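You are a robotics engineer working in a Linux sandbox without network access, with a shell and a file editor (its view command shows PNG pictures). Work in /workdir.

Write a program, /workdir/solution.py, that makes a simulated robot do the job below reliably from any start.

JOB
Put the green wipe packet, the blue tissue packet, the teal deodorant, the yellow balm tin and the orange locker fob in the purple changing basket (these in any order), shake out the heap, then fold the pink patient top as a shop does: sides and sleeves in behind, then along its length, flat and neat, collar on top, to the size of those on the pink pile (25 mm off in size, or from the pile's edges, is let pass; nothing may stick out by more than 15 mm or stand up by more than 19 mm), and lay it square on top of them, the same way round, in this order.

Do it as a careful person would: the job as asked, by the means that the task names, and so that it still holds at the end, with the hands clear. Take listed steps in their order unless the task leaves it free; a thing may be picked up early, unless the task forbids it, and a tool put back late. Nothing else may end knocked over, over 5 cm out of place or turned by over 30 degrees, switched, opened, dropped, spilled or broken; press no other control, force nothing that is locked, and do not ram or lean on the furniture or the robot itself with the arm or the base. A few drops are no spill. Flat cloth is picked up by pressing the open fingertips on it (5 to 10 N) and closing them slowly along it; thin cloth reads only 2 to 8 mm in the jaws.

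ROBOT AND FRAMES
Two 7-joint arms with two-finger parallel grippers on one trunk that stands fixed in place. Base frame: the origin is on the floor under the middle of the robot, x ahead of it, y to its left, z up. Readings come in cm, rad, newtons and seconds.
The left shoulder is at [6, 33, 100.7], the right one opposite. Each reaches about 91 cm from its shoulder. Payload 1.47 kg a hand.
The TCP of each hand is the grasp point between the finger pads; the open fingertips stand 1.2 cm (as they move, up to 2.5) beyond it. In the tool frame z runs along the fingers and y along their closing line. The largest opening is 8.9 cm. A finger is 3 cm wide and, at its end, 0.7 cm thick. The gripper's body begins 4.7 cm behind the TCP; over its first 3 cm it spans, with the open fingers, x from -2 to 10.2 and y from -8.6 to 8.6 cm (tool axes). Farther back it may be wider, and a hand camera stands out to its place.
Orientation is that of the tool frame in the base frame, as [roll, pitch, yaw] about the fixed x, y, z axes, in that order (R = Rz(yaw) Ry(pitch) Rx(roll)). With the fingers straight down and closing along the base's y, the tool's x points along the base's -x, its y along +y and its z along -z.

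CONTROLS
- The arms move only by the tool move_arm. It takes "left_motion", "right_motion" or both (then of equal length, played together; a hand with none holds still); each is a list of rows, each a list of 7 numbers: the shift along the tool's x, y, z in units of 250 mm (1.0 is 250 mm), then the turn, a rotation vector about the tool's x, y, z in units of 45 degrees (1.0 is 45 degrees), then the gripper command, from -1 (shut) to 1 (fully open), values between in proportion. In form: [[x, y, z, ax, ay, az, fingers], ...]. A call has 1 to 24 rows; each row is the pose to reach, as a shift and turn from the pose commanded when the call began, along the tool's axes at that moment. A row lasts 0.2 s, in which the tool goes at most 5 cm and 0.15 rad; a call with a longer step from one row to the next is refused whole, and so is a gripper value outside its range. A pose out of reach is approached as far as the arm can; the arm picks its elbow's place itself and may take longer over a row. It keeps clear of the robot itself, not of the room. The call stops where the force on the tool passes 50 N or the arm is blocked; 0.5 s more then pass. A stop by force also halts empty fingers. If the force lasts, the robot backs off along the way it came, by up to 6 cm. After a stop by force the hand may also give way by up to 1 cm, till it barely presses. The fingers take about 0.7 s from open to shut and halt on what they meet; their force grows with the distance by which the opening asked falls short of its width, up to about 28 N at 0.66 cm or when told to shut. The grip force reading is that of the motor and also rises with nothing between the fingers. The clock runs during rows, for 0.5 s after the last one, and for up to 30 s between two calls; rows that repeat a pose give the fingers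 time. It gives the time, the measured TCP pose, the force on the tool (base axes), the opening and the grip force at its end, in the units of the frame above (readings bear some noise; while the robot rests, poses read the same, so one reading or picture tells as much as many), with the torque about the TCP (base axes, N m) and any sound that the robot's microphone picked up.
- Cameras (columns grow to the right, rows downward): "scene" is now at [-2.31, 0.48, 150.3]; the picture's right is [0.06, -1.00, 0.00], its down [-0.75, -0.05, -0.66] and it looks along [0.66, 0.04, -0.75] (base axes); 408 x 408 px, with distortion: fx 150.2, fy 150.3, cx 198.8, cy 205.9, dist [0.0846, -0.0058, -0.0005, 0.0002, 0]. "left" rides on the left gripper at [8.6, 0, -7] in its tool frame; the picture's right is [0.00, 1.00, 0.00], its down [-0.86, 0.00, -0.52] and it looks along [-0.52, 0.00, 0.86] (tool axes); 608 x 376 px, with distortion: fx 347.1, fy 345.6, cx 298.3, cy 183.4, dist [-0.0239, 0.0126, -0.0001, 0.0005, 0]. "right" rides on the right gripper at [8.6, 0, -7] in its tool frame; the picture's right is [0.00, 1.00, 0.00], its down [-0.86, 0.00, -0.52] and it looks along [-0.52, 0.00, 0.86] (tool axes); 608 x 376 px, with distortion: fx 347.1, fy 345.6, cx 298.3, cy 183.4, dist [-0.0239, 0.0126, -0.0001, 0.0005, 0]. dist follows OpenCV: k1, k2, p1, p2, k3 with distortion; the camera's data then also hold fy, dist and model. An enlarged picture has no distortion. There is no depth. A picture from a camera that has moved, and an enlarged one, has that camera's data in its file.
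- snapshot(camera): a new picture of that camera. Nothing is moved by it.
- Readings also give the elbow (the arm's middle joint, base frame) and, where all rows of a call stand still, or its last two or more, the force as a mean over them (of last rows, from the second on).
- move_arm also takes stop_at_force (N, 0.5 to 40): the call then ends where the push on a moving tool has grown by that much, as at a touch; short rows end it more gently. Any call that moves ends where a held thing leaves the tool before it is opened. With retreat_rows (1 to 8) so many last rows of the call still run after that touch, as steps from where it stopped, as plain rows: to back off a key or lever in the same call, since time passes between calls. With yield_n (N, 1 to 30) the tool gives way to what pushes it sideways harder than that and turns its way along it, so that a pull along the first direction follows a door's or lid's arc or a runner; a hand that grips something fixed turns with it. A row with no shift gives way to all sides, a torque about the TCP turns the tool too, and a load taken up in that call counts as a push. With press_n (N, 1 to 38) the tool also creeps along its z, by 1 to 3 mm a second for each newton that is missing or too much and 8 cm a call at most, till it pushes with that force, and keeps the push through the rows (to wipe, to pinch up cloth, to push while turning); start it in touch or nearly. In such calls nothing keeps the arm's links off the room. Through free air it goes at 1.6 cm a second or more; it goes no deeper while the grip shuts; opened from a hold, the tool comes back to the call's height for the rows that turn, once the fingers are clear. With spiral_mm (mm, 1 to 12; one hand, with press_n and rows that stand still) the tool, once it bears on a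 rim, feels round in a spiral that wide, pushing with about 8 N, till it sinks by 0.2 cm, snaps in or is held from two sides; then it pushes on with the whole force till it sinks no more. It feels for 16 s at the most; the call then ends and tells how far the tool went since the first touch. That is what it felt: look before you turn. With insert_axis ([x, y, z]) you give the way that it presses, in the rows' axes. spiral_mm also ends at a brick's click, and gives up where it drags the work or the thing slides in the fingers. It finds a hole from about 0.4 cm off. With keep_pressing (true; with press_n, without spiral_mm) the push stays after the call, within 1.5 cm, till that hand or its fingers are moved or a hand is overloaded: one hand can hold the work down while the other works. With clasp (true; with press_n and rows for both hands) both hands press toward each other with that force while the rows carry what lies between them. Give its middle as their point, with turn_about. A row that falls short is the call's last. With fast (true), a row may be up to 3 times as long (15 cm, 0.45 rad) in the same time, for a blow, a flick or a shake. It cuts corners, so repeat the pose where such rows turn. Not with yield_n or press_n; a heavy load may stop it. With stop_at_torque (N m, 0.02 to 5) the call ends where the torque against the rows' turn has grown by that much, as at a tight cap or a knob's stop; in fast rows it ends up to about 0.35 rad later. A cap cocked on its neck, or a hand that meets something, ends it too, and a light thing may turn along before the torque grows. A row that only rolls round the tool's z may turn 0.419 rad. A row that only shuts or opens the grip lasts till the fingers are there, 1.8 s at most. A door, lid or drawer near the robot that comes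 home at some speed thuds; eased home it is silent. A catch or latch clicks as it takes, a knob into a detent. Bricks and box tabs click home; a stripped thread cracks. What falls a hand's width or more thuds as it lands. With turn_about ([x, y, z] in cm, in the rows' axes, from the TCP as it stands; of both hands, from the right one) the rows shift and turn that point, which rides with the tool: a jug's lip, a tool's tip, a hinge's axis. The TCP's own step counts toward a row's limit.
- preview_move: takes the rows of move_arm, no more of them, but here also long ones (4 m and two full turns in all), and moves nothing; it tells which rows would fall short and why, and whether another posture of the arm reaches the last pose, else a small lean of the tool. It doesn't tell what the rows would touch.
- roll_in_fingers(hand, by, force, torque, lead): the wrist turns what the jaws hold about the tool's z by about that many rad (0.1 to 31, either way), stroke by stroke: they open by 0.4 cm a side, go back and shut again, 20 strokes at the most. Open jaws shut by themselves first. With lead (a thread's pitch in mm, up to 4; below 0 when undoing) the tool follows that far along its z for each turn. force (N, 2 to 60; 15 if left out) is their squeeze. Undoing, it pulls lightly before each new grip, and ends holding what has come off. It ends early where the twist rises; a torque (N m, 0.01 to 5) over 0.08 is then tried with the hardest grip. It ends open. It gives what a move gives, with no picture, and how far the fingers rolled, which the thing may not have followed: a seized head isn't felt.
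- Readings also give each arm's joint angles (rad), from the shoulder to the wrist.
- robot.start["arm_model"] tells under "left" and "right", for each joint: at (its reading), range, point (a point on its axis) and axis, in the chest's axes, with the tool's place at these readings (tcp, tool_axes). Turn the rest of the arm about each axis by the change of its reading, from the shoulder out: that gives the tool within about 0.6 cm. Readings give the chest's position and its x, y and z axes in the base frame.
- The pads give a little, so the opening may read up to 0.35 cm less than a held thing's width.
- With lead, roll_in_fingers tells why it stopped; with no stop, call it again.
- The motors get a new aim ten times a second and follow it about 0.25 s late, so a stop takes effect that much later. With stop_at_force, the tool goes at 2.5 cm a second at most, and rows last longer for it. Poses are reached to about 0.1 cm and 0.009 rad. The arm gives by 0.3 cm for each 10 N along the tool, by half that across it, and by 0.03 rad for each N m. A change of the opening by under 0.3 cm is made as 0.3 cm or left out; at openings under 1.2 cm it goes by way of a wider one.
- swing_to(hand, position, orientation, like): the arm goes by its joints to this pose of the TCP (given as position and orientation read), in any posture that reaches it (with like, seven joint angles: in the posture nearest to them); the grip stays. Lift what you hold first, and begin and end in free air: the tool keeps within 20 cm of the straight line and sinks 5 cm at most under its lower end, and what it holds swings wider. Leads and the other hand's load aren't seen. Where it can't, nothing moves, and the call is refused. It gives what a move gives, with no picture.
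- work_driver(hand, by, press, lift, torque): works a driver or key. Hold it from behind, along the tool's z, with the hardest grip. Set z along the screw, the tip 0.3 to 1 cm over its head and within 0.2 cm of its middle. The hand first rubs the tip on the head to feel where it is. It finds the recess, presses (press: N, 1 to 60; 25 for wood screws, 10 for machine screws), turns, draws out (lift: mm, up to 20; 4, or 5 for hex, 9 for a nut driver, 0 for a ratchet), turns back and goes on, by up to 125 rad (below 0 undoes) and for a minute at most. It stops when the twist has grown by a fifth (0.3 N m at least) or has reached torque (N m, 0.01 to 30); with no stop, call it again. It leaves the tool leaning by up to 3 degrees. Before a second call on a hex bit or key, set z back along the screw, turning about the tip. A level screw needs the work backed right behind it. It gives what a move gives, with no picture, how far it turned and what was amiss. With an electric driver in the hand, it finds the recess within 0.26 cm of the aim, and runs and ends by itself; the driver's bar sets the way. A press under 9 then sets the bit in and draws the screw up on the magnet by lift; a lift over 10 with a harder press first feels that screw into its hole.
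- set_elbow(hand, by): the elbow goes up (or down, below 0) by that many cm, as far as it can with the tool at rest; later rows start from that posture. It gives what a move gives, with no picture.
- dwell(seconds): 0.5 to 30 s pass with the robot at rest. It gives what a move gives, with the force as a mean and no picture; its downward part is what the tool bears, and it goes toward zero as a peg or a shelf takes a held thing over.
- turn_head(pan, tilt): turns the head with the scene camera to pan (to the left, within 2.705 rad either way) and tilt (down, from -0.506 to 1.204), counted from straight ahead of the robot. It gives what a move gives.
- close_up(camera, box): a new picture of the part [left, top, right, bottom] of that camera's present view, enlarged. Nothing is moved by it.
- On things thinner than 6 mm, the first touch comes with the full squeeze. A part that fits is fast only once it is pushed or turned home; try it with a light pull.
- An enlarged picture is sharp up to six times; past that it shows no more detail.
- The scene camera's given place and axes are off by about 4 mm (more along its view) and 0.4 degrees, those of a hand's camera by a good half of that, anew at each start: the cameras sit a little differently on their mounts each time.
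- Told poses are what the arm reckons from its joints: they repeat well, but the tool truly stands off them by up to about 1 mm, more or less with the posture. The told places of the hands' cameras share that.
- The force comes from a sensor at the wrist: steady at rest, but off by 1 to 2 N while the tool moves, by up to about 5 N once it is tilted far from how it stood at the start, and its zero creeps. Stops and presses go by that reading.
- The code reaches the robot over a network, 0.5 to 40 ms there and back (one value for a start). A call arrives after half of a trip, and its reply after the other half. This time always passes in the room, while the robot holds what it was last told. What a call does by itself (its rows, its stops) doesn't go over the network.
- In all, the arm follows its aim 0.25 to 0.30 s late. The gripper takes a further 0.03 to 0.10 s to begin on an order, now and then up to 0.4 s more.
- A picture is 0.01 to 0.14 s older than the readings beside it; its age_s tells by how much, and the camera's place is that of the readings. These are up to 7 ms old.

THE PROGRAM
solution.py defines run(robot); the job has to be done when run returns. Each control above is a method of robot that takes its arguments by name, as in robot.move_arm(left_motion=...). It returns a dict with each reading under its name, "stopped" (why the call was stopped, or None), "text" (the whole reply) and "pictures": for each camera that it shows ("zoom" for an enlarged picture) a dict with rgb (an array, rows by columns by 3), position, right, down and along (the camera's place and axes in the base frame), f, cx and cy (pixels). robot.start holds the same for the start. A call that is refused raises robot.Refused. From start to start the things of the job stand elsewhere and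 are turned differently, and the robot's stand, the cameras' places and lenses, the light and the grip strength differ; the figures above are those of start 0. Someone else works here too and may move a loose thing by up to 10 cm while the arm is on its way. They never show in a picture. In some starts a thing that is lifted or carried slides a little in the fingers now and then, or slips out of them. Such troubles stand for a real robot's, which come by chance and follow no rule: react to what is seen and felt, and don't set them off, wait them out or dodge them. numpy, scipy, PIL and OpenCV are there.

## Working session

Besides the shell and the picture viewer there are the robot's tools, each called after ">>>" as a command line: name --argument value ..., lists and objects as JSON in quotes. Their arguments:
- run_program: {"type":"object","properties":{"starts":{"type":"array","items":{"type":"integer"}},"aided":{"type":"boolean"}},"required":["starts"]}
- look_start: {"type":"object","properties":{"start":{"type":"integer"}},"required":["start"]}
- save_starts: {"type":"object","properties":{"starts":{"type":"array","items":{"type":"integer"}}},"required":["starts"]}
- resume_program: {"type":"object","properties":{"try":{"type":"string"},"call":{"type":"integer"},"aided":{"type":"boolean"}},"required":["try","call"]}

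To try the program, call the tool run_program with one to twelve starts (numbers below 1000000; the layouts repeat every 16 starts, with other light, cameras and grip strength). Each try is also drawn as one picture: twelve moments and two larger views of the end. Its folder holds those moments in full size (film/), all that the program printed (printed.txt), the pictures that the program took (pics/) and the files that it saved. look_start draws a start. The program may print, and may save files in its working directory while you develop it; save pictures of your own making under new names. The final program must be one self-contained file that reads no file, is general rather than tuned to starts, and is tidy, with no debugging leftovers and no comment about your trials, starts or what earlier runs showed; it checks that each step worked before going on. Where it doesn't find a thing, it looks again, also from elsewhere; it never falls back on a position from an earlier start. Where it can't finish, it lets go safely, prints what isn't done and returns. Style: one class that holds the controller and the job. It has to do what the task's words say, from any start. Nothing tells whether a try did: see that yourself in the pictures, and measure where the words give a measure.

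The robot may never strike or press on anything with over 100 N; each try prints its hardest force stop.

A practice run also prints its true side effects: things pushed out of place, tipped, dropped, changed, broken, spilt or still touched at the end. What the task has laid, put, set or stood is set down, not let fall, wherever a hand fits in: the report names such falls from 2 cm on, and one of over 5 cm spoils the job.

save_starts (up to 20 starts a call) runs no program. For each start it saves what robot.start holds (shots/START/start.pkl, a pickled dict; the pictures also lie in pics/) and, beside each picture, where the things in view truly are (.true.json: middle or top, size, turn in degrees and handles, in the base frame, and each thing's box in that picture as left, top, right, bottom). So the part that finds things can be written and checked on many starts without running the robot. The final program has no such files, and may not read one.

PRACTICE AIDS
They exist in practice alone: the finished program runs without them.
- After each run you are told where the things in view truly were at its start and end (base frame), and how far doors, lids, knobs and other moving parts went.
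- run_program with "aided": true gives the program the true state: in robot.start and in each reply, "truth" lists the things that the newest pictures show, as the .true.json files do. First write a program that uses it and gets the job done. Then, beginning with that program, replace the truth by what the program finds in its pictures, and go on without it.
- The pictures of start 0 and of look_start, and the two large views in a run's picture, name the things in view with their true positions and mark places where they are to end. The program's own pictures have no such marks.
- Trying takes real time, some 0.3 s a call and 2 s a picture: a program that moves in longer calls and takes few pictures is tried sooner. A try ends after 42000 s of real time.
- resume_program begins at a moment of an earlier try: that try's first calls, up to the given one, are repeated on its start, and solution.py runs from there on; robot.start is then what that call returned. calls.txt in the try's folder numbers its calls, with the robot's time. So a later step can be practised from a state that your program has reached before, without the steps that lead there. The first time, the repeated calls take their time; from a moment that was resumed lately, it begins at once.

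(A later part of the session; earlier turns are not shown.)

```bash
cd /workdir; cat src/p3*
```

```text
    # ---- Handling cloth

    def tip(self, hand):
        point, turn = self.aim[hand]
        return point + FINGER * turn[:, 2]

    def middle(self):
        return (self.tip("left") + self.tip("right")) / 2

    def span(self):
        return np.linalg.norm(self.tip("left") - self.tip("right"))

    def holds(self, hand):
        return self.jaws[hand] == 0 and self.opening(hand) > 0.08

    def check(self, *hands):
        if not all(map(self.holds, hands)):
            raise RuntimeError("the top is not in the fingers")

    def tray_edge(self, x):
        """How far to the left the pile's tray comes, that far ahead."""
        middle, angle = self.pile[:2]
        return middle[1] + 15.5 / np.cos(angle) + (x - middle[0]) * np.tan(angle)

    def pinch(self, gape=6.0, **grips):
        """Presses open fingertips on the cloth and closes them along it; a grip is (point under it, orientation)."""
        poses = {}
        for hand, (point, turn) in grips.items():
            poses[hand] = point + 0.9 * UP - 2.3 * turn[:, 2] + 1.5 * np.clip(4 * turn[2, 0], -1, 1) * turn[:, 0], turn
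        if self.go({hand: (point - 3 * axes[:, 2] + 4 * UP, axes, gape) for hand, (point, axes) in poses.items()}, poses):
            down = -sum(turn[2] for _, turn in poses.values())
            self.play({hand: [(*pose, jaws) for jaws in (gape, *np.linspace(gape, 1.5, 7), 0)] for hand, pose in poses.items()},
                      press_n=7, insert_axis=(down / np.linalg.norm(down)).tolist())
            self.go(self.shifted(1.5 * UP, *poses))
        print('pinch', {hand: (grips[hand][0].round(1).tolist(), self.opening(hand)) for hand in grips})  #D

    def letting_go(self, *hands, jaws=4.0, back=7.0):
        """Legs that open the fingers and draw them back."""
        return ({hand: (self.place(hand), None, jaws) for hand in hands},
                {hand: (self.place(hand) - back * self.aim[hand][1][:, 2] + 2 * UP, None) for hand in hands})

    def aside(self, *hands):
        """A leg that takes empty hands out of the head's view, ready to come back."""
        return {hand: self.at(hand, (52, self.tray_edge(70) + 22 + 40 * SIDE[hand], 104), 6.0, least=10)[hand] for hand in hands}

    def pinch_tips(self, inset, **tips):
        """Pinches the parts of the cloth that stick out farthest; a tip is (the way it points, about where, how near)."""
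        for attempt in range(3):
            ys = [near[1] for _, near, _ in tips.values()]
            spots = self.spread((50.5, 96), (min(ys) - 24, max(ys) + 24))
            spots = spots[~self.within(spots, self.pile, LENGTH + 10, WIDTH + 9) & ~self.within(spots, self.basket, 22, 27)]
            points = {}
            for hand, (way, near, within) in tips.items():
                own = spots[np.linalg.norm(spots - SHOULDER[hand][:2], axis=1) < 84]
                if len(own) < 100:
                    raise RuntimeError("the top lies out of reach")
                reach = own @ self.way(way)[:2] - 3 * np.maximum(np.linalg.norm(own - near, axis=1) - within, 0)
                end = own[np.argmin(np.linalg.norm(own - own[reach > reach.max() - 0.6].mean(0), axis=1))]
                points[hand] = np.append(own[np.linalg.norm(own - end, axis=1) < inset + 2 * attempt].mean(0), TABLE)
                print('tip', hand, near, end)  #D
            lean = max(self.lean(hand, point + 3 * UP, 10, 61) for hand, point in points.items())
            self.pinch(**{hand: (point, self.tool(self.bearing(hand, point), lean)) for hand, point in points.items()})
            tips = {hand: tip for hand, tip in tips.items() if not self.holds(hand)}
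            if not tips:
                return
            self.go(*self.letting_go(*tips), self.aside(*tips))
            self.straighten(*tips, beyond=0.4)
        raise RuntimeError("the top could not be pinched")

    def shake(self, *hands, rest=7):
        lifts = [-7, 0] * 3 + [0] * rest
        self.play({hand: [(self.place(hand) + lift * UP, self.aim[hand][1], 0.0) for lift in lifts] for hand in hands}, fast=True)
        self.check(*hands)

    def hanging(self, *hands):
        """The top's outline as it hangs, from right to left: each y and how far it hangs below the fingertips there."""
        tips = np.array([self.tip(hand) for hand in hands])
        x, _, z = tips.mean(0)
        y, drop = np.meshgrid(np.arange(tips[:, 1].min() - 20, tips[:, 1].max() + 20, 0.5), np.arange(0, z - TABLE + 4, 0.5), indexing="ij")
        grid = np.dstack([np.full_like(y, x), y, z - drop])
        depths = (self.cloth(self.zoom(grid[::10, ::10]), grid) * drop).max(1)
        print('outline', hands, round(self.span(), 1), depths[2::6].round().astype(int))  #D
        return y[:, 0], depths

    def apart(self, span, x, y, z, least=30):
        """A leg that holds the hands side by side."""
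        return {hand: self.at(hand, (x, y + side * span / 2, z), least=least)[hand] for hand, side in SIDE.items()}

    def part(self, by):
        """Moves the hands, which stand side by side, that much farther apart."""
        self.go({hand: (self.place(hand) + (0, side * by / 2, 0), None) for hand, side in SIDE.items()})
        self.check(*SIDE)

    def stretch(self, most, step, pull):
        """Parts the hands until the cloth between them is taut, with about that pull."""
        slack = self.force("right")[1] - self.force("left")[1]
        while self.span() < most:
            self.part(step)
            felt = (self.force("right")[1] - self.force("left")[1] - slack) / 2
            print('stretch', round(self.span(), 1), round(felt, 1))  #D
            if felt > 1.1:
                if abs(pull - felt) > 0.5:
                    self.part(np.clip((pull - felt) / 1.3, -0.8 * step, 1.0))
                return

    # ---- Shaking the heap out

    def hang(self, hand):
        """Lifts the top by one hand, the other letting go, shakes it and gives its length."""
        other, side = OTHER[hand], SIDE[hand]
        y = 12 if hand == "right" else self.tray_edge(70) + 15
        if self.holds(other):
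            self.go({**self.at(hand, (70, y + 8 * side, 118), least=30), **self.at(other, (74, y - 22 * side, 108), least=30)})
            self.grip(**{other: WIDE})
        else:
            self.go(self.at(hand, (70, y, 110), least=30))
        self.go({**self.at(hand, (63, y, 149)), **self.parked(other)})
        self.straighten(other)
        self.shake(hand)
        return self.hanging(hand)[1].max()

    def hand_over(self, hand, length):
        """Trails the lowest tip on the table and pinches it with the other hand."""
        heading = 37 if hand == "left" else -45
        start = np.array([66.5, self.place(hand)[1], min(TABLE + length + 2, 149)])
        self.go(self.at(hand, start, limit=63), self.at(hand, start + 28 * self.way(heading) - 17 * UP, limit=63), step=3.5)
        self.check(hand)
        self.pinch_tips(4, **{OTHER[hand]: (heading + 180, (start + 3 * self.way(heading))[:2], 14)})

    def take_heap(self):
        """Gets some part of the top into one hand, unless one holds it already; tells which."""
        hand = max(SIDE, key=self.holds)
        free = [OTHER[hand]] if self.holds(hand) else list(SIDE)
        self.go(*self.letting_go(*free), self.parked(*free))
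        self.straighten(*free, beyond=0.3)
        if self.holds(hand):
            return hand
        try:
            middle = self.spread((48, 112), (-50, 75), pitch=0.4).mean(0)
        except RuntimeError:
            return self.take_from_pile()
        hand = "left" if middle[1] > self.pile[0][1] + 20 else "right"
        self.pinch_tips(4, **{hand: (180 - 37 * SIDE[hand], middle, 18)})
        return hand

    def take_from_pile(self):
        """Pinches what lies loose on the pile and draws it off over the table."""
        for offset in ((-12, 8), (0, 0), (-12, -8), (10, 0)):
            point = np.append(self.pile[0] + self.turned(self.pile[1]) @ offset, PILE_TOP)
            self.pinch(right=(point, self.outward("right", point + 3 * UP, 10, 61)))
            if self.holds("right"):
                self.go(self.shifted(30 * UP, "right"))
                return "right"
            self.go(*self.letting_go("right"))
        raise RuntimeError("the top is nowhere within reach")

    def hold_up(self, span):
        """Holds the top up taut between the hands, shakes it and gives its outline."""
        y = self.tray_edge(60) + 26
        self.go(self.apart(min(span, max(self.span(), 30)), 70, y, 112), self.apart(span, 62, y, 142, least=60))
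        self.stretch(82, 2.8, 0.8)
        self.shake(*SIDE)
        return self.hanging(*SIDE)

    def trail(self, tip, depth, goal):
        """Legs that lower the hanging top so that its part at y = tip lies stretched toward the robot at y = goal."""
        span, y, z = self.place("left")[1] - self.place("right")[1], goal + self.middle()[1] - tip, TABLE + depth + 3
        return self.apart(span - 1.5, 66, y, z), self.apart(span - 4, 84, y, max(z - 17, 89))

    def take_other_sleeve(self, ys, depths):
        """If the top hangs by a sleeve and a corner of the hem, moves that hand to the other sleeve; tells if it did."""
        offsets = ys - self.middle()[1]
        steps = (depths[:-8] - depths[8:]) * np.sign(offsets[4:-4]) * (abs(offsets[4:-4]) < self.span() / 2 - 4)
        print('notch', self.span(), steps.max())  #D
        if self.span() < 53 or steps.max() < 15:
            return False
        side = -np.sign(offsets[steps.argmax() + 4])  # the notch beside the hanging sleeve faces the hem
        best = np.argmax((depths - 0.8 * side * offsets) * (depths > 20))
        keeper, mover = ("left", "right") if side > 0 else ("right", "left")
        goal = np.array([70, self.tray_edge(70) + 18])
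        y = goal[1] + side * max(abs(self.tip(keeper)[1] - ys[best]) - 6, 24)
        self.go(*self.trail(ys[best], depths[best], goal[1]),
                {**self.at(keeper, (84, y, 90), least=30), **self.at(mover, (86, y - side * (self.span() - 16), 86), least=30)}, step=3.5)
        self.go(*self.letting_go(mover), self.aside(mover))
        self.check(keeper)
        self.straighten(mover)
        self.pinch_tips(4, **{mover: (180, goal, 11)})
        return True

    def flip(self, ys, depths):
        """Lays the hanging top down and takes it by the two corners of its lower end; gives a safe span."""
        y = self.tray_edge(70) + 27
        low = ys[depths > depths.max() - 9].mean()
        self.go(*self.trail(low, depths.max(), y), self.apart(min(self.span() - 4, 44), 85, y, 86), step=3.5)
        self.go(*self.letting_go(*SIDE, jaws=6.0), self.apart(64, 62, y, 106, least=10))
        self.straighten(*SIDE, beyond=0.3)
        self.pinch_tips(5.5, **{hand: (180 - 45 * side, np.array([69, y + 20 * side]), 13) for hand, side in SIDE.items()})
        return self.span() - 3

    def hangs_open(self, depths, length, evenness):
        """Whether the top hangs at its full width and at least that length, with a lower edge that even."""
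        width, low = np.sum(depths > depths.max() - 25) / 2, np.sum(depths > depths.max() - 9) / 2
        print('hold -', round(self.span(), 1), round(low / width, 2), width, depths.max())  #D
        return abs(width - BODY - 1) < 5 and depths.max() > length and low > evenness * width

    def take_hem(self):
        """Passes the top between the hands by its lowest tips: a diagonal, both sleeves, then both corners of the hem."""
        hand, loose = self.take_heap(), False
        while self.reply["time"] < PATIENCE:
            length = self.hang(hand)
            self.hand_over(hand, length)
            hand = OTHER[hand]
            if loose and length > 58:
                ys, depths = self.hold_up(min(length - 12, 56))
                if self.take_other_sleeve(ys, depths):
                    ys, depths = self.hold_up(44)
                if self.hangs_open(depths, 40, 0.9) and self.span() > 53:
                    ys, depths = self.hold_up(self.flip(ys, depths))
                    if self.hangs_open(depths, 50, 0.62) and 32 < self.span() < 48:
                        return
                hand = "left" if ys[depths > depths.max() - 10].mean() > self.middle()[1] else "right"
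            loose = True
        raise RuntimeError("the hem's corners were not found")

    def lay_out(self):
        """Throws the top out flat on the table, neck ahead, and draws its hem to the near edge."""
        span, y = self.place("left")[1] - self.place("right")[1] - 0.5, self.tray_edge(60) + 25
        legs = [self.apart(span, x, y, z, least=np.interp(z, (86, 132), (10, 62))) for x, z in FLING]
        for _ in range(3):
            self.go(legs[0], rest=2)
            self.straighten(*SIDE, beyond=0.5)
            self.go(*legs[1:], step=14.8)
            self.go(self.apart(span, 53, self.pile[0][1] + 15.8 + span / 2, 82, least=20), step=3)
            self.check(*SIDE)
            spots = self.spread((54, 128), (y - 39, y + 35), pitch=0.4)
            neck = np.percentile(spots[abs(spots[:, 1] - np.median(spots[:, 1])) < 12, 0], 99.5)
            print('laid out', neck, len(spots) * 0.16, [np.sum(abs(spots[:, 0] - x) < 2) * 0.04 for x in range(60, 112, 8)])  #D
            if neck > 99:
                return
        raise RuntimeError("the top does not lie flat")
```

```bash
cd /workdir; cat src/p4.py src/p5.py; cat dev/x3.py dev/holds.py dev/trailv.py dev/hangv.py
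```

```text
    # ---- Folding

    def look_at_cloth(self, hand, spot, height=102):
        """A picture from above the spot, and the spots round it that the top covers."""
        picture = self.look_down(hand, spot, height)
        return picture, self.spread((spot[0] - 22, spot[0] + 22), (spot[1] - 30, spot[1] + 30), picture, 0.2)

    def look_at_neck(self, spot, guess, heading, height=102):
        """The neck near the guess, whether the front is up, and the spots that the top covers."""
        picture, spots = self.look_at_cloth("left", spot, height)
        neck = self.find_neck(spots, guess, heading)
        front = self.neckline(picture, neck, TABLE + 0.5)
        print('neck', neck, 'front', front)  #D
        if neck[2] > 0.35 and front < 0.8:
            raise RuntimeError("the collar is not where it should be")
        return neck, front > 0.55, spots

    def pinch_folds(self, heading, gape=6.0, **grips):
        """Pinches up front and back in ridges along the heading; a grip is (point, lean, shift for another try)."""
        for attempt, thickness in enumerate((0.3, 0.3, 0.1)):
            self.pinch(gape, **{hand: (np.add(point, attempt * np.append(shift, 0)), self.tool(heading, lean))
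                                for hand, (point, lean, shift) in grips.items()})
            grips = {hand: grip for hand, grip in grips.items() if not self.holds(hand) or self.opening(hand) < thickness}
            if not grips:
                return
            self.go(*self.letting_go(*grips, jaws=gape, back=3))
        raise RuntimeError("the top could not be pinched")

    def holding(self, hand, point, heading, least=10.0):
        """The pose that has the fingertips at the point and the fold between them along the heading."""
        turn = self.outward(hand, point - FINGER * self.outward(hand, point, least)[:, 2], least, 63, ridge=heading)
        return point - FINGER * turn[:, 2], turn

    def line(self, x, y, z, heading, least=0.0):
        """A leg that brings the middle of the fold between the hands there, the fold along the heading."""
        return {hand: self.holding(hand, (x, y, z) + along * self.way(heading), heading, least) for hand, along in self.fold.items()}

    def note_fold(self, front):
        self.fold = {front: self.span() / 2, OTHER[front]: -self.span() / 2}

    def shoulder(self, neck):
        """Where the fold of the side to the right of the neck is taken."""
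        return np.append(neck[0] + self.turned(neck[1]) @ (-4.9, -STRIP / 2), TABLE)

    def take_side(self):
        """Takes the fold of the right side at the hem and the shoulder; tells if the top lies face up."""
        y = self.tip("right")[1] - 1 + (BODY - STRIP) / 2
        self.go(*self.letting_go("right"), self.shifted((0, -4, -2), "left"))
        hem = self.edge(self.look_at_cloth("right", (58, y + 3), 96)[1], np.array([60, y]), -AHEAD)
        self.pinch_folds(0, right=((max(hem[0] + 3, 51), y, TABLE), 0, 1.5 * AHEAD))
        shift = np.array([28 - self.place("right")[0], 9, 0])
        self.go(self.shifted(4 * UP, "right"),
                {"right": (self.place("right") + shift + 6 * UP, None), "left": (self.place("left") + shift, self.tool(20, -25))}, step=3)
        self.check("right")
        self.go(*self.letting_go("left"), self.at("left", (46, 40, 104), least=10))
        self.straighten("left")
        guess = np.array([81, self.tip("right")[1] + STRIP / 2 - 3])
        neck, face_up, _ = self.look_at_neck(guess - (2, 0), guess, 0)
        shoulder = self.shoulder(neck)
        self.pinch_folds(0, left=(shoulder, self.lean("left", shoulder + 3 * UP, 15, 61) + 3, -1.5 * AHEAD))
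        return face_up

    def turn_side(self, y):
        """Lifts the top by the fold of its side and turns that to lie from right to left, the shoulder left."""
        self.note_fold("left")
        start, legs = self.middle(), []
        for heading, z in ((0, 90), (15, 106), (35, 118), (60, 123), (90, 124)):
            part = heading / 90
            legs.append(self.line(start[0] + (72 - start[0]) * part ** 2, start[1] + (y - start[1]) * part, z, heading, 30 * part))
        self.go(*legs)
        self.hang_side()

    def hang_side(self):
        self.check(*SIDE)
        self.stretch(63, 1.6, 2.3)
        self.note_fold("left")
        self.shake(*SIDE)
        self.hanging(*SIDE)

    def lying(self, xs, y, over):
        """A leg that holds the side's fold that far over the table at the shoulder, and over the pile at the hem."""
        return {hand: self.holding(hand, np.array([x, y + self.fold[hand], floor + over]), 90)
                for hand, x, floor in zip(SIDE, xs, (TABLE, PILE_TOP))}

    def turn_over(self):
        """Lays the top down toward the robot, which turns it face up, and takes the fold of its other side."""
        y = self.tray_edge(74) - 10 + self.fold["left"]
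        self.go(self.line(84, y, 122, 90), self.line(85, y, 112, 90), self.lying((50.5, 48.5), y, 1.7), step=3.5)
        self.part(-1.5)
        guess, hem = self.tip("left")[:2] + (13, 5), self.tip("right")[:2] + (STRIP - 2, 1.5)
        self.go(*self.letting_go(*SIDE, back=12), self.aside(*SIDE))
        self.straighten(*SIDE, beyond=0.3)
        self.look_down("right", hem, 104)  #D
        self.go(self.aside("right"))  #D
        neck, face_up, _ = self.look_at_neck(guess + (4, -4), guess, 90, 105)
        if not face_up:
            raise RuntimeError("the top does not lie face up")
        self.pinch_folds(90, left=(self.shoulder(neck), 0, -1.5 * LEFT), right=((*hem, PILE_TOP), 0, 2 * LEFT))
        self.note_fold("left")
        self.go(self.line(72, y + 2, 92, 90), self.line(72, y + 4, 124, 90))
        self.hang_side()

    def fold_sides(self):
        """Lays the hanging top down so that both sides and sleeves end under it; gives where its length is to be folded."""
        crease = max(self.tray_edge(56), self.tray_edge(76)) + 8.5
        y = crease + LENGTH - 5.5 - self.fold["left"]
        self.go(self.line(76, y, 124, 90), self.line(74, y, TABLE + 45, 90), self.line(43, y, TABLE + 26, 90, 10),
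                self.line(55, y, TABLE + 24, 90, 10), self.lying((74, 74), y, 2.5), step=3.5)
        for _ in range(3):  # drawing the upper fold away rolls the lower one after it by half as much
            self.check(*SIDE)
            spots = self.spread((46, 72), (crease - 4, crease + 32))
            lacks = []
            for station in (crease + 26, crease + 1):
                far = np.interp(station, *np.array([self.tip("right"), self.tip("left")]).T[1::-1]) + 1.8
                lacks.append(STRIP - far + self.edge(spots, np.array([70, station]), -AHEAD)[0])
            print('lacks', lacks)  #D
            pulls = {"left": lacks[0] - 0.6, "right": 1.5 * lacks[1] - 0.5 * lacks[0] - 1.0}
            if max(pulls.values()) < 0.6:
                break
            self.go({hand: self.holding(hand, self.tip(hand) + (min(max(1.8 * pull, 0), 82 - self.tip(hand)[0]), 0, 0), 90)
                     for hand, pull in pulls.items()}, step=2)
        self.go({hand: (self.place(hand) - (0, 0.8 * side, 0.8), None) for hand, side in SIDE.items()})
        self.go(*self.letting_go(*SIDE, jaws=3.0, back=10), self.aside(*SIDE))
        return crease

    def find_crease(self, about):
        """Checks the folded strip; gives the middle, heading and length of the crease that folds it to the pile's size."""
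        self.straighten(*SIDE, beyond=0.3)
        _, face_up, spots = self.look_at_neck((68, about + 17), np.array([68, about + LENGTH - 2]), 90, 110)
        y = np.percentile(spots[:, 1], 99.8) - LENGTH - 0.3
        stations = np.arange(2, 31, 4)
        near, far = np.array([[self.edge(spots, np.array([68, y + along]), way)[0] for along in stations] for way in (-AHEAD, AHEAD)])
        slope, x = np.polyfit(stations, (near + far) / 2, 1)
        print('strip', y, near, far, far - near, slope, face_up)  #D
        if not face_up or abs(far - near - STRIP - 0.8).max() > TOL:
            raise RuntimeError("the sides are not folded in neatly")
        return np.array([x, y, TABLE]), -np.degrees(np.arctan(slope)), np.mean((far - near)[:2])

    def take_crease(self, middle, heading, length):
        """Pinches the crease through both of the strip's flaps and peels it off the table."""
        (x, y, _), reach = middle, (length / 2 - INSET) * self.way(heading)
        self.go(self.at("left", (48, y + 16, 96), least=20))
        lean = self.lean("right", middle + reach + 3 * UP, 12, 62.5)
        self.slant = {"left": max(lean + 14, 32), "right": lean}  # the left hand ducks under the right arm
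        self.pinch_folds(heading, 7.5, left=(middle - reach, self.slant["left"], AHEAD), right=(middle + reach, lean, -AHEAD))
        self.note_fold("right")
        self.fold = {hand: along + 0.25 * np.sign(along) for hand, along in self.fold.items()}
        self.go(self.crease_at(x, y + 4, TABLE + 7, heading), self.crease_at(x - 2, y + 14, TABLE + 22, -10),
                self.crease_at(x - 5, y + 17, TABLE + 38, -35), step=3)
        self.check(*SIDE)
        self.zoom([(x, y - 10, 120), (x, y + 45, TABLE)])  #D

    def crease_at(self, x, y, z, heading, least=0):
        """A leg that brings the crease's middle there. The hands only pitch about the crease, as far as their reach asks."""
        leg = {}
        for hand, along in self.fold.items():
            for pitch in range(least, 76):
                turn = Rotation.from_euler("ZX", [heading, pitch], degrees=True).as_matrix() @ self.tool(0, self.slant[hand])
                point = (x, y, z) + along * self.way(heading) - FINGER * turn[:, 2]
                leg[hand] = point, turn
                if self.wrist_distance(hand, point, turn) < 63.3:
                    break
        return leg

    def over_pile(self, ahead, height):
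        """A leg that holds the crease square to the pile, that far past its near edge and that high over it."""
        middle, angle = self.pile[:2]
        return self.crease_at(*middle + self.turned(angle) @ (ahead - LENGTH / 2, -0.6), PILE_TOP + height, np.degrees(angle) - 90, 20)

    def lay_on_pile(self, swing=SWING):
        self.go(self.over_pile(*swing[0]), rest=3, step=3.5)
        self.straighten(*SIDE, beyond=0.3)
        self.zoom([(*self.pile[0] - 26, 120), (*self.pile[0] + 26, TABLE)])  #D
        self.go(*[self.over_pile(*row) for row in swing[1:]], step=14.8)
        self.zoom([(*self.pile[0] - 26, TABLE), (*self.pile[0] + 26, TABLE)])  #D
        self.go(self.over_pile(6, 9), self.over_pile(2.4, 2.3), step=2.5)
        self.check(*SIDE)
        self.zoom([(*self.pile[0] - 26, TABLE), (*self.pile[0] + 26, TABLE)])  #D
        self.go(*self.letting_go(*SIDE, jaws=3.0, back=4))
        self.go(self.shifted(16 * UP, *SIDE), self.aside(*SIDE))
        self.straighten(*SIDE, beyond=0.3)

    def fold_top(self):
        self.take_hem()
        self.lay_out()
        face_up = self.take_side()
        self.turn_side(self.tray_edge(70) + 14)
        if not face_up:
            self.turn_over()
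        self.take_crease(*self.find_crease(self.fold_sides()))
        self.lay_on_pile()

    # ---- The job

    def stack_top(self):
        """Folds the top onto the pile, starting over after a mishap; tells if that worked."""
        for _ in range(10):
            try:
                self.fold_top()
                return True
            except (RuntimeError, self.robot.Refused) as trouble:
                print(f"Mishap: {trouble}.")
                if self.reply["time"] > PATIENCE:
                    break
        return False

    def clear_hands(self):
        """Lays down what the hands still hold and takes them away."""
        holding = [hand for hand in SIDE if self.holds(hand)]
        if holding:
            legs = self.apart(min(self.span(), 30), 72, self.tray_edge(70) + 25, TABLE + 7)
            self.go({hand: legs[hand] for hand in holding}, step=3.5)
            self.go(*self.letting_go(*holding))
        self.go(self.parked(*SIDE))

    def work(self):
        missing, stacked = list(ITEMS), False
        try:
            self.get_ready()
            self.survey()
            missing = self.fill_basket()
            self.go(self.parked("left"))
            self.survey()
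            stacked = self.stack_top()
        except (LookupError, self.robot.Refused) as trouble:
            print(f"Stopped: {trouble}.")
        self.clear_hands()
        for name in missing:
            print(f"Not done: the {name} is not in the basket.")
        if not stacked:
            print("Not done: the top is not folded on the pile.")


def run(robot):
    Job(robot).work()
class Late(Exception): pass
def run(robot):
    global STRIP, INSET
    robot = Spy(robot); j = Job(robot); play = j.play
    rng = np.random.default_rng(int(np.abs(robot.start['left_position'] + robot.start['right_position']).sum() * 100))
    INSET = float(rng.choice([4, 5, 6])); STRIP = float(rng.choice([25.5, 26.5])); print('variant', INSET, STRIP)
    def limited(paths, **kw):
        if robot.t > LIMIT: raise Late()
        return play(paths, **kw)
    j.play = limited
    for name in ('hang', 'hand_over', 'hold_up', 'take_other_sleeve', 'flip', 'lay_out', 'take_side', 'turn_side', 'turn_over', 'fold_sides', 'find_crease', 'take_crease', 'lay_on_pile'):
        def wrap(f, name=name):
            def g(*a):
                global LIMIT
                if name == 'lay_out': LIMIT = max(LIMIT, min(robot.t + 190, 620))
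                print('==', name, 'after call', robot.n, 't', robot.t, 'STATE', repr(dict(pile=(j.pile[0].tolist(), float(j.pile[1])), basket=(j.basket[0].tolist(), float(j.basket[1])), jaws=j.jaws, fold={h: float(v) for h, v in j.fold.items()}, slant={h: float(v) for h, v in j.slant.items()}, head=Rotation.from_matrix(j.head_error).as_rotvec().tolist())))
                r = f(*a)
                if name == 'lay_on_pile': views(j)
                return r
            return g
        setattr(j, name, wrap(getattr(j, name)))
    try: j.work()
    except Late: print('LATE')
LIMIT = 450
import sys; sys.path.insert(0,'/workdir/dev')
from idx import *
import cv2
def holds(run):
    idx=index(run); out=[]; L=R=T=F=None
    for d in idx:
        L=d.get('l',L); R=d.get('r',R); T=d.get('truth',T)
        if 'file' in d: F=d
        if d['line'].startswith('hold '):
            P=dict(zip(('H1','H2','S1','S2','N'),T['own_corners']+[T['neck']]))
            near=lambda p:' '.join('%s:%d'%(k,v) for v,k in sorted((np.linalg.norm(p-np.array(q)),k) for k,q in P.items())[:2])
            out.append((F,near(L),near(R),d['line']))
    return out
if __name__=='__main__':
    rows=[]; H=int(sys.argv[2])
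    for s in sys.argv[3:]:
        ims=[]
        for F,l,r,line in holds(f'/workdir/runs/{sys.argv[1]}_start{s}')[:7]:
            im=cv2.resize(cv2.imread(F['file']),(H,H),interpolation=cv2.INTER_AREA); w=line.split()
            for k,t in enumerate((f"{s} #{F['n']} {w[1]} sp {w[2]} ev {w[3]}",l+' | '+r)): cv2.rectangle(im,(0,k*15),(H,k*15+15),(0,0,0),-1); cv2.putText(im,t,(3,12+k*15),0,0.42,(0,255,255),1)
            ims.append(im)
        rows.append(np.hstack(ims))
    W=max(r.shape[1] for r in rows); cv2.imwrite('/tmp/m.png',np.vstack([np.pad(r,((0,0),(0,W-r.shape[1]),(0,0))) for r in rows]))
exec(open('/workdir/dev/necks.py').read().split("if __name__")[0])
ims=[]
for run in sorted(glob.glob('/workdir/runs/%s_start*'%sys.argv[1])):
    j,idx=jobfor(run); T=None; F=None; L=R=None; stage=None; hung=None
    for d in idx:
        T=d.get('truth',T); L=d.get('l',L); R=d.get('r',R)
        if 'file' in d: F=d
        if d['line'].startswith('=='): stage=d['line'].split()[1]
        if stage=='hand_over' and d['line'].startswith('tip '):
            hand=d['line'].split()[1]; near,end=[np.array(x.split(),float) for x in re.findall(r'\[(.*?)\]',d['line'])]
            hold=R if hand=='left' else L
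            P=dict(zip(('H1','H2','S1','S2','N'),T['own_corners']+[T['neck']]))
            held=min(P,key=lambda k:np.linalg.norm(hold-np.array(P[k])))
            if held[0]!=sys.argv[2]: continue
            im,px=rect(j,F['file'],(near[0]-20,near[0]+25),(near[1]-22.5,near[1]+22.5),pitch=0.15)
            for k,q in P.items():
                if q[2]<82: cv2.circle(im,px(q),3,(255,0,0),-1); cv2.putText(im,k,px(q),0,0.45,(255,255,255),1)
            cv2.circle(im,px(end),4,(0,0,255),2); cv2.circle(im,px(near),3,(0,255,0),1)
            cv2.putText(im,f"{run[-3:]} #{F['n']} {held} {np.linalg.norm(hold-np.array(P[held])):.0f} {hand}",(3,13),0,0.45,(0,255,255),1); ims.append(im[:300,:300])
while len(ims)%6: ims.append(ims[0]*0)
cv2.imwrite('/tmp/m.png',np.vstack([np.hstack(ims[i:i+6]) for i in range(0,len(ims),6)]))
exec(open('/workdir/dev/necks.py').read().split("if __name__")[0])
ims=[]
for run in sorted(glob.glob('/workdir/runs/%s_start*'%sys.argv[1])):
    j,idx=jobfor(run); T=None; F=None; L=R=None; stage=None; hung=None
    for d in idx:
        T=d.get('truth',T); L=d.get('l',L); R=d.get('r',R)
        if 'file' in d: F=d
        if d['line'].startswith('=='): stage=d['line'].split()[1]
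        if stage=='hang' and d['line'].startswith('outline '):
            hand='left' if 'left' in d['line'] else 'right'
            hold=L if hand=='left' else R
            P=dict(zip(('H1','H2','S1','S2','N'),T['own_corners']+[T['neck']]))
            held=min(P,key=lambda k:np.linalg.norm(hold-np.array(P[k])))
            if held[0]not in sys.argv[2]: continue
            im=cv2.imread(F['file']); p=pic(j,F['file'])
            for k,q in P.items():
                c=tuple(j.project(p,np.array(q)).astype(int)); cv2.circle(im,c,4,(255,0,0),-1); cv2.putText(im,f'{k} {q[2]:.0f}',c,0,0.5,(255,255,0),1)
            c=j.project(p,np.array([hold[0],hold[1],95])).astype(int); s=im.shape[0]; x0=int(np.clip(c[0]-s*0.17,0,s*0.66))
            im=im[:,x0:x0+int(s*0.34)]; im=cv2.resize(im,(200,590))
            cv2.putText(im,f"{run[-3:]} #{F['n']} {held} {np.linalg.norm(hold-np.array(P[held])):.0f} {hand}",(3,13),0,0.45,(0,255,255),1); ims.append(im)
            print(run[-3:],F['n'],hold,d['line'],{k:round(q[2]) for k,q in P.items()})
while len(ims)%7: ims.append(ims[0]*0)
cv2.imwrite('/tmp/m.png',np.vstack([np.hstack(ims[i:i+7]) for i in range(0,len(ims),7)]))
```

```bash
cd /workdir; cat src/p1.py src/p2.py
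```

```text
    # ---- Seeing

    @staticmethod
    def project(picture, points):
        offset = np.asarray(points, float) - picture["position"]
        depth = np.maximum(offset @ picture["along"], 1e-3)
        x, y = np.clip(offset @ picture["right"] / depth, -3, 3), np.clip(offset @ picture["down"] / depth, -3, 3)
        k1, k2, p1, p2, k3 = picture["dist"]
        r2 = np.minimum(x * x + y * y, 5)
        scale = 1 + k1 * r2 + k2 * r2 ** 2 + k3 * r2 ** 3
        x, y = x * scale + 2 * p1 * x * y + p2 * (r2 + 2 * x * x), y * scale + p1 * (r2 + 2 * y * y) + 2 * p2 * x * y
        return np.stack([picture["f"] * x + picture["cx"], picture["fy"] * y + picture["cy"]], -1)

    @staticmethod
    def shadow(picture, points, height):
        """Where the lines of sight through the points meet the given height."""
        offset = np.asarray(points, float) - picture["position"]
        return (picture["position"] + offset * (height - picture["position"][2]) / np.minimum(offset[..., 2:], -1e-3))[..., :2]

    def develop(self, raw, camera):
        picture = {key: np.array(raw[key], float) for key in ("position", "right", "down", "along", "f", "cx", "cy")}
        picture.update(camera=camera, fy=raw.get("fy") or raw["f"], dist=np.zeros(5) if raw.get("dist") is None else raw["dist"])
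        if camera == "scene":
            for axis in ("right", "down", "along"):
                picture[axis] = self.head_error @ picture[axis]
        level = np.log(cv2.GaussianBlur(np.asarray(raw["rgb"], np.float32), (0, 0), 0.8) + 4)
        picture["tint"] = np.dstack([level[..., 0] - level[..., 1], level[..., 2] - level[..., 1], level[..., 1]])
        if camera not in self.table_tint:
            self.table_tint[camera] = 0
            tint = self.sample(picture, self.level_grid((50, 125), (-40, 65), TABLE, 1.0)).reshape(-1, 3)
            tint = tint[tint[:, 2] > 4.2]
            greenest = np.median(tint[tint[:, 0] < np.percentile(tint[:, 0], 35)], 0)
            self.table_tint[camera] = np.median(tint[abs(tint - greenest)[:, :2].max(1) < 0.08], 0)
        return picture

    def snapshot(self, camera):
        return self.develop(self.robot.snapshot(camera=camera)["pictures"][camera], camera)

    def zoom(self, points):
        """An enlarged picture from the head that takes in the points."""
        pixels = self.project(self.scene, np.reshape(points, (-1, 3)))
        size = self.scene["tint"].shape[0]
        half = min(np.ptp(pixels, axis=0).max() / 2 + 2, size / 2)
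        middle = np.clip((pixels.min(0) + pixels.max(0)) / 2, half, size - half)
        box = [int(value) for value in (*middle - half, *middle + half)]
        return self.develop(self.robot.close_up(camera="scene", box=box)["pictures"]["zoom"], "scene")

    def sample(self, picture, points):
        """Redness, blueness and brightness at the points, each counted from the table's own."""
        pixels = self.project(picture, points).astype(np.float32)
        tint = cv2.remap(picture["tint"], pixels, None, cv2.INTER_LINEAR, borderValue=(np.nan,) * 3)
        return tint - self.table_tint[picture["camera"]]

    def shows(self, picture, grid, colour):
        """Where the picture shows the colour at the grid's points."""
        tint = self.sample(picture, grid)
        mask = tint[..., 2] > -1.9
        for channel, (low, high) in enumerate(COLOURS[colour]):
            mask &= (tint[..., channel] > low) & (tint[..., channel] < high)
        return cv2.morphologyEx(mask.astype(np.uint8), cv2.MORPH_OPEN, np.ones((3, 3), np.uint8)) > 0

    @staticmethod
    def level_grid(xs, ys, height, pitch):
        x, y = np.meshgrid(np.arange(*xs, pitch), np.arange(*ys, pitch), indexing="ij")
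        return np.dstack([x, y, np.full_like(x, height)])

    @staticmethod
    def patches(mask, least=1, bridge=1):
        """The connected parts of a mask, the largest first; gaps of up to bridge cells don't part them."""
        grown = cv2.dilate(mask.astype(np.uint8), np.ones((bridge, bridge), np.uint8))
        labels = cv2.connectedComponents(grown)[1] * mask
        areas = np.bincount(labels.ravel())[1:]
        return [labels == label + 1 for label in np.argsort(-areas)[:6] if areas[label] >= least]

    @staticmethod
    def turned(angle):
        return np.array([[np.cos(angle), -np.sin(angle)], [np.sin(angle), np.cos(angle)]])

    @staticmethod
    def rim(length, width, height, rounding=0.0):
        """Points round a level rectangle with rounded corners; without a length, round a circle."""
        length, rounding = (length, rounding) if length else (width, width / 2)
        angles = (np.arange(24) + 0.5) * np.pi / 12
        ways = np.c_[np.cos(angles), np.sin(angles)]
        return np.c_[np.sign(ways) * [length / 2 - rounding, width / 2 - rounding] + ways * rounding, np.full(24, height)]

    def fit_solid(self, picture, spots, solid):
        """The place, turn and misfit of a solid whose outline, cast on the table, goes round the spots."""
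        angles = np.arange(72) * np.pi / 36
        ways = np.array([np.cos(angles), np.sin(angles)])
        hull = cv2.convexHull(spots[:, :2].astype(np.float32))[:, 0]
        seen = (hull @ ways).max(0)

        def misfit(pose):
            points = np.c_[solid[:, :2] @ self.turned(pose[2]).T + pose[:2], solid[:, 2]]
            return (self.shadow(picture, points, TABLE) @ ways).max(0) - seen

        fits = [least_squares(misfit, [*hull.mean(0), angle], loss="soft_l1", f_scale=0.15, max_nfev=25) for angle in (-0.7, 0.02, 0.7, 1.5)]
        best = min(fits, key=lambda fit: fit.cost)
        return best.x[:2], (best.x[2] + np.pi / 2) % np.pi - np.pi / 2, np.abs(best.fun).mean()

    def find(self, picture, colour, solids, region, pitch):
        """The best match in the region for one of the solids: (place, turn, misfit, which solid), or None."""
        grid = self.level_grid(*region, TABLE, pitch)
        least = min(np.prod(np.ptp(solid[:, :2], axis=0)) for solid in solids) / 6 / pitch ** 2
        fits = [(*self.fit_solid(picture, grid[patch], solid), which)
                for patch in self.patches(self.shows(picture, grid, colour), least, bridge=7)[:3]
                for which, solid in enumerate(solids)]
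        return min(fits, key=lambda fit: fit[2] * (1 + fit[3]), default=None)

    def find_basket(self, picture):
        solid = np.vstack([self.rim(15, 20, TABLE + 5, 1.0), self.rim(13.4, 18.4, TABLE, 1.0)])
        return self.find(picture, "purple", [solid], ((44, 105), (20, 92)), 0.2)

    def find_pile(self, picture):
        solid = np.vstack([self.rim(LENGTH - 3.2, WIDTH, height, 0.8) - (1.4, 0, 0) for height in (PILE_TOP - 0.4, TRAY + 1)]
                          + [(LENGTH / 2 - 0.3, side * 7.5, PILE_TOP - 0.4) for side in (-1, 1)])
        return self.find(picture, "pink", [solid], ((44, 112), (-62, 12)), 0.2)

    def find_item(self, picture, name):
        solids = [np.vstack([self.rim(length, width, TRAY + height, 0.2) for height in (foot, top)])
                  for length, width, foot, top, _ in ITEMS[name][1]]
        if "deodorant" in name:  # upright, its cap hides the half that is turned away
            solids[0] = solids[0][solids[0][:, 0] > 0]
        return self.find(picture, name.split()[0], solids, ((45, 100), (-20, 80)), 0.15)

    def within(self, spots, thing, length, width):
        """Which spots lie in a rectangle of that size round the thing."""
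        local = abs((spots - thing[0]) @ self.turned(thing[1]))
        return (local[..., 0] < length / 2) & (local[..., 1] < width / 2)

    def cloth(self, picture, grid):
        """Where the picture shows the top at the grid's points, leaving out what lines up with the pile."""
        mask = self.shows(picture, grid, "pink")
        for height in (TRAY + 0.5, PILE_TOP):
            mask &= ~self.within(self.shadow(picture, grid, height), self.pile, LENGTH + 4, WIDTH + 4)
        found = self.patches(mask, 200)
        if not found:
            raise RuntimeError("the top is not where it should be")
        return found[0]

    def spread(self, xs, ys, picture=None, pitch=0.25):
        """The spots in that part of the table which the top covers, as the picture or else the head shows them."""
        grid = self.level_grid(xs, ys, TABLE + 0.6, pitch)
        return grid[self.cloth(picture or self.zoom(grid[::10, ::10]), grid)][:, :2]

    @staticmethod
    def edge(spots, origin, way):
        """Where a line from the origin along the way leaves the cloth."""
        offset = spots - origin
        reach = (offset @ way)[abs(offset @ [-way[1], way[0]]) < 1.0]
        if len(reach) < 50:
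            raise RuntimeError("the top's edge is not where it should be")
        return origin + way * np.percentile(reach, 99.5)

    def find_neck(self, spots, guess, heading):
        """The middle of the neck's edge, the top's turn and the misfit, from the outline of the collar."""
        offsets, best = np.arange(-100, 101) * 0.3, (None, None, np.inf)
        for angle in np.radians(heading + np.arange(-24, 25, 2)):
            along, across = ((spots - guess) @ self.turned(angle)).T
            outline = np.full(len(offsets), -50.0)
            np.maximum.at(outline, np.clip(np.round(across / 0.3).astype(int) + 100, 0, 200), along)
            for middle in offsets[abs(offsets) < 13]:
                near = abs(offsets - middle) < 11
                for size in (1.0, 0.92, 0.84):
                    rest = outline[near] - np.interp(abs(offsets[near] - middle) / size, *COLLAR)
                    misfit = np.minimum(abs(rest - np.median(rest)), 1.5).mean() / size
                    if misfit < best[2]:
                        best = guess + self.turned(angle) @ (np.median(rest), middle), angle, misfit
        return best

    def neckline(self, picture, neck, height):
        """How plainly the seam of the front's deep neckline shows below the neck, from 0 to 1."""
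        local = self.level_grid((-13, 0), (-8, 8.1), height, 0.2)
        grid = np.dstack([local[..., :2] @ self.turned(neck[1]).T + neck[0], local[..., 2]])
        inside = cv2.erode(self.shows(picture, grid, "pink").astype(np.float32), np.ones((3, 3)))
        light = np.nan_to_num(self.sample(picture, grid)[..., 2]) * inside
        near, wide = (cv2.GaussianBlur(light, (0, 0), blur) / (cv2.GaussianBlur(inside, (0, 0), blur) + 1e-3) for blur in (1, 4))
        dark = (np.clip((wide - near) / 0.04, -1, 1) * inside)[15:44, 15:66]
        darkest = dark[:, 0]
        for column in range(1, 51):  # the darkest line that first falls and then rises
            steps = np.pad(darkest, 1, constant_values=-99) - 0.15
            darkest = dark[:, column] + np.max([darkest, steps[2:] if column < 29 else darkest, steps[:-2] if column > 21 else darkest], 0)
        return darkest.max() / 51

    def look_down(self, hand, spot, height, jaws=WIDE):
        """A picture from the hand's camera, held nearly straight over the spot."""
        way = np.radians(self.bearing(hand, spot))
        self.go(self.at(hand, (spot[0] - 5 * np.cos(way), spot[1] - 5 * np.sin(way), height), jaws, least=27))
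        return self.snapshot(hand)

    def locate(self, hand, finder, guesses, height, misfit, jaws=WIDE):
        """Looks down on one guess after another, and again on a poor match, until the finder is sure."""
        for guess in guesses:
            for _ in range(2):
                found = finder(self.look_down(hand, guess, height, jaws))
                print('locate', guess, found)  #D
                if found is None:
                    break
                if found[2] < misfit:
                    return found
                guess = found[0]
        return None

    def survey(self):
        """Finds the pile and the basket with the hands' cameras, and trues the head's camera up on them."""
        self.head_error = np.eye(3)
        seen = [self.find_pile(self.zoom(self.level_grid((46, 101), (-52, 4), TABLE, 9))),
                self.find_basket(self.zoom(self.level_grid((46, 86), (34, 80), TABLE, 13)))]
        self.pile = self.locate("right", self.find_pile, [(seen[0] or [(72, -25)])[0], (72, -15), (72, -35)], 120, 0.9)
        self.go(self.parked("right"))
        self.basket = self.locate("left", self.find_basket, [(seen[1] or [(64, 55)])[0], (64, 45), (64, 65)], 100, 0.6)
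        if self.pile is None or self.basket is None:
            raise LookupError("the pile or the basket is not to be seen")
        if all(seen):
            sights = [[np.append(found[0], TABLE + 3) - self.scene["position"] for found in pair]
                      for pair in ((self.pile, self.basket), seen)]
            error = Rotation.align_vectors(*sights)[0]
            print('head', seen, np.degrees(error.as_rotvec()).round(2).tolist())  #D
            if error.magnitude() < 0.03:
                self.head_error = error.as_matrix()

    # ---- The toiletries

    def pick(self, name, found):
        """Takes the item, looking again on the way down; gives its width and its height in the hand, or None."""
        for above in (11.5, 5.0):
            spot, angle, _, which = found
            length, width, _, _, height = ITEMS[name][1][which]
            turn = self.tool(np.degrees(angle) if length else 0, 8)
            self.go({"left": ((*spot, TRAY + height + above), turn, WIDE if above > 6 else width + 1.7)})
            again = self.find_item(self.snapshot("left"), name)
            print('pick', name, found, again)  #D
            if again is None or np.linalg.norm(again[0] - spot) > (2.5 if above > 6 else 1.0):
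                self.go(self.shifted((13 - above) * UP, "left"))
                return None
            if above > 6:
                found = again
        down = self.go({"left": ((*spot, TRAY + height), turn)}, stop_at_force=8)
        if down:
            self.grip(left=width - 0.45)
        if down and abs(self.opening("left") - width) < 0.41:
            return width, height
        self.grip(left=width + 1.7)
        self.go(self.shifted(12 * UP, "left"))
        return None

    def basket_has_moved(self):
        """Whether the left hand's camera shows basket where the table should be, or table where the basket should."""
        (x, y), picture = self.basket[0], self.snapshot("left")
        grid = self.level_grid((x - 16, x + 16), (y - 18, y + 18), TABLE + 5, 0.25)
        table = (abs(self.sample(picture, grid)) < (0.07, 0.07, 0.7)).all(2) & self.within(grid[..., :2], self.basket, 13, 18)
        purple = self.shows(picture, grid, "purple") & ~self.within(grid[..., :2], self.basket, 18, 23)
        print('basket check', table.sum() / 16, purple.sum() / 16)  #D
        return np.sum(table | purple) * 0.25 ** 2 > 8

    def find_basket_again(self, jaws):
        self.basket = self.locate("left", self.find_basket, [self.basket[0], (64, 45), (64, 65)], 100, 0.6, jaws) or self.basket

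    def set_down(self, name, width, height):
        """Carries the held item over the basket and lowers it to the floor of its slot; tells if it got there."""
        def over_slot(lift):
            slot = self.basket[0] + self.turned(self.basket[1]) @ ITEMS[name][0]
            return {"left": ((*slot, TRAY + height + lift), self.tool(np.degrees(self.basket[1]), 8))}

        self.go(self.shifted(8 * UP, "left"), over_slot(8))
        if self.basket_has_moved():
            self.find_basket_again(self.jaws["left"])
            self.go(over_slot(8))
        if self.opening("left") > width - 0.41:
            self.go(over_slot(5))
            self.go(over_slot(-0.6), stop_at_force=3)
        held = self.opening("left") > width - 0.41
        self.grip(left=width + 0.9)
        self.go({"left": ((*self.place("left")[:2], 89), None)})
        return held

    def stow(self, name):
        for _ in range(6):
            found = self.locate("left", lambda picture: self.find_item(picture, name),
                                [(65, 24), (58, 42), (58, 2), (74, 22), (70, 50), (66, 66)], 101, 0.7)
            if found is None or self.within(found[0], self.basket, 13, 18):
                return
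            held = self.pick(name, found)
            if held and self.set_down(name, *held):
                return

    def missing_items(self):
        """The items that don't show in the basket, seen from two places."""
        self.find_basket_again(WIDE)
        (x, y), missing = self.basket[0], list(ITEMS)
        grid = self.level_grid((x - 13, x + 13), (y - 13, y + 13), TABLE + 5, 0.15)
        inside = self.within(grid[..., :2], self.basket, 14, 19)
        for offset in (0, -9):
            picture = self.look_down("left", (x, y + offset), 100)
            print('in basket', [np.sum(self.shows(picture, grid, name.split()[0]) & inside) * 0.0225 for name in ITEMS])  #D
            missing = [name for name in missing if np.sum(self.shows(picture, grid, name.split()[0]) & inside) * 0.15 ** 2 < 0.8]
            if not missing:
                break
        return missing

    def fill_basket(self):
        """Puts the items in the basket; gives those that are not in it."""
        missing = list(ITEMS)
        for _ in range(3):
            for name in missing:
                self.stow(name)
            missing = self.missing_items()
            if not missing:
                break
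        return missing
```

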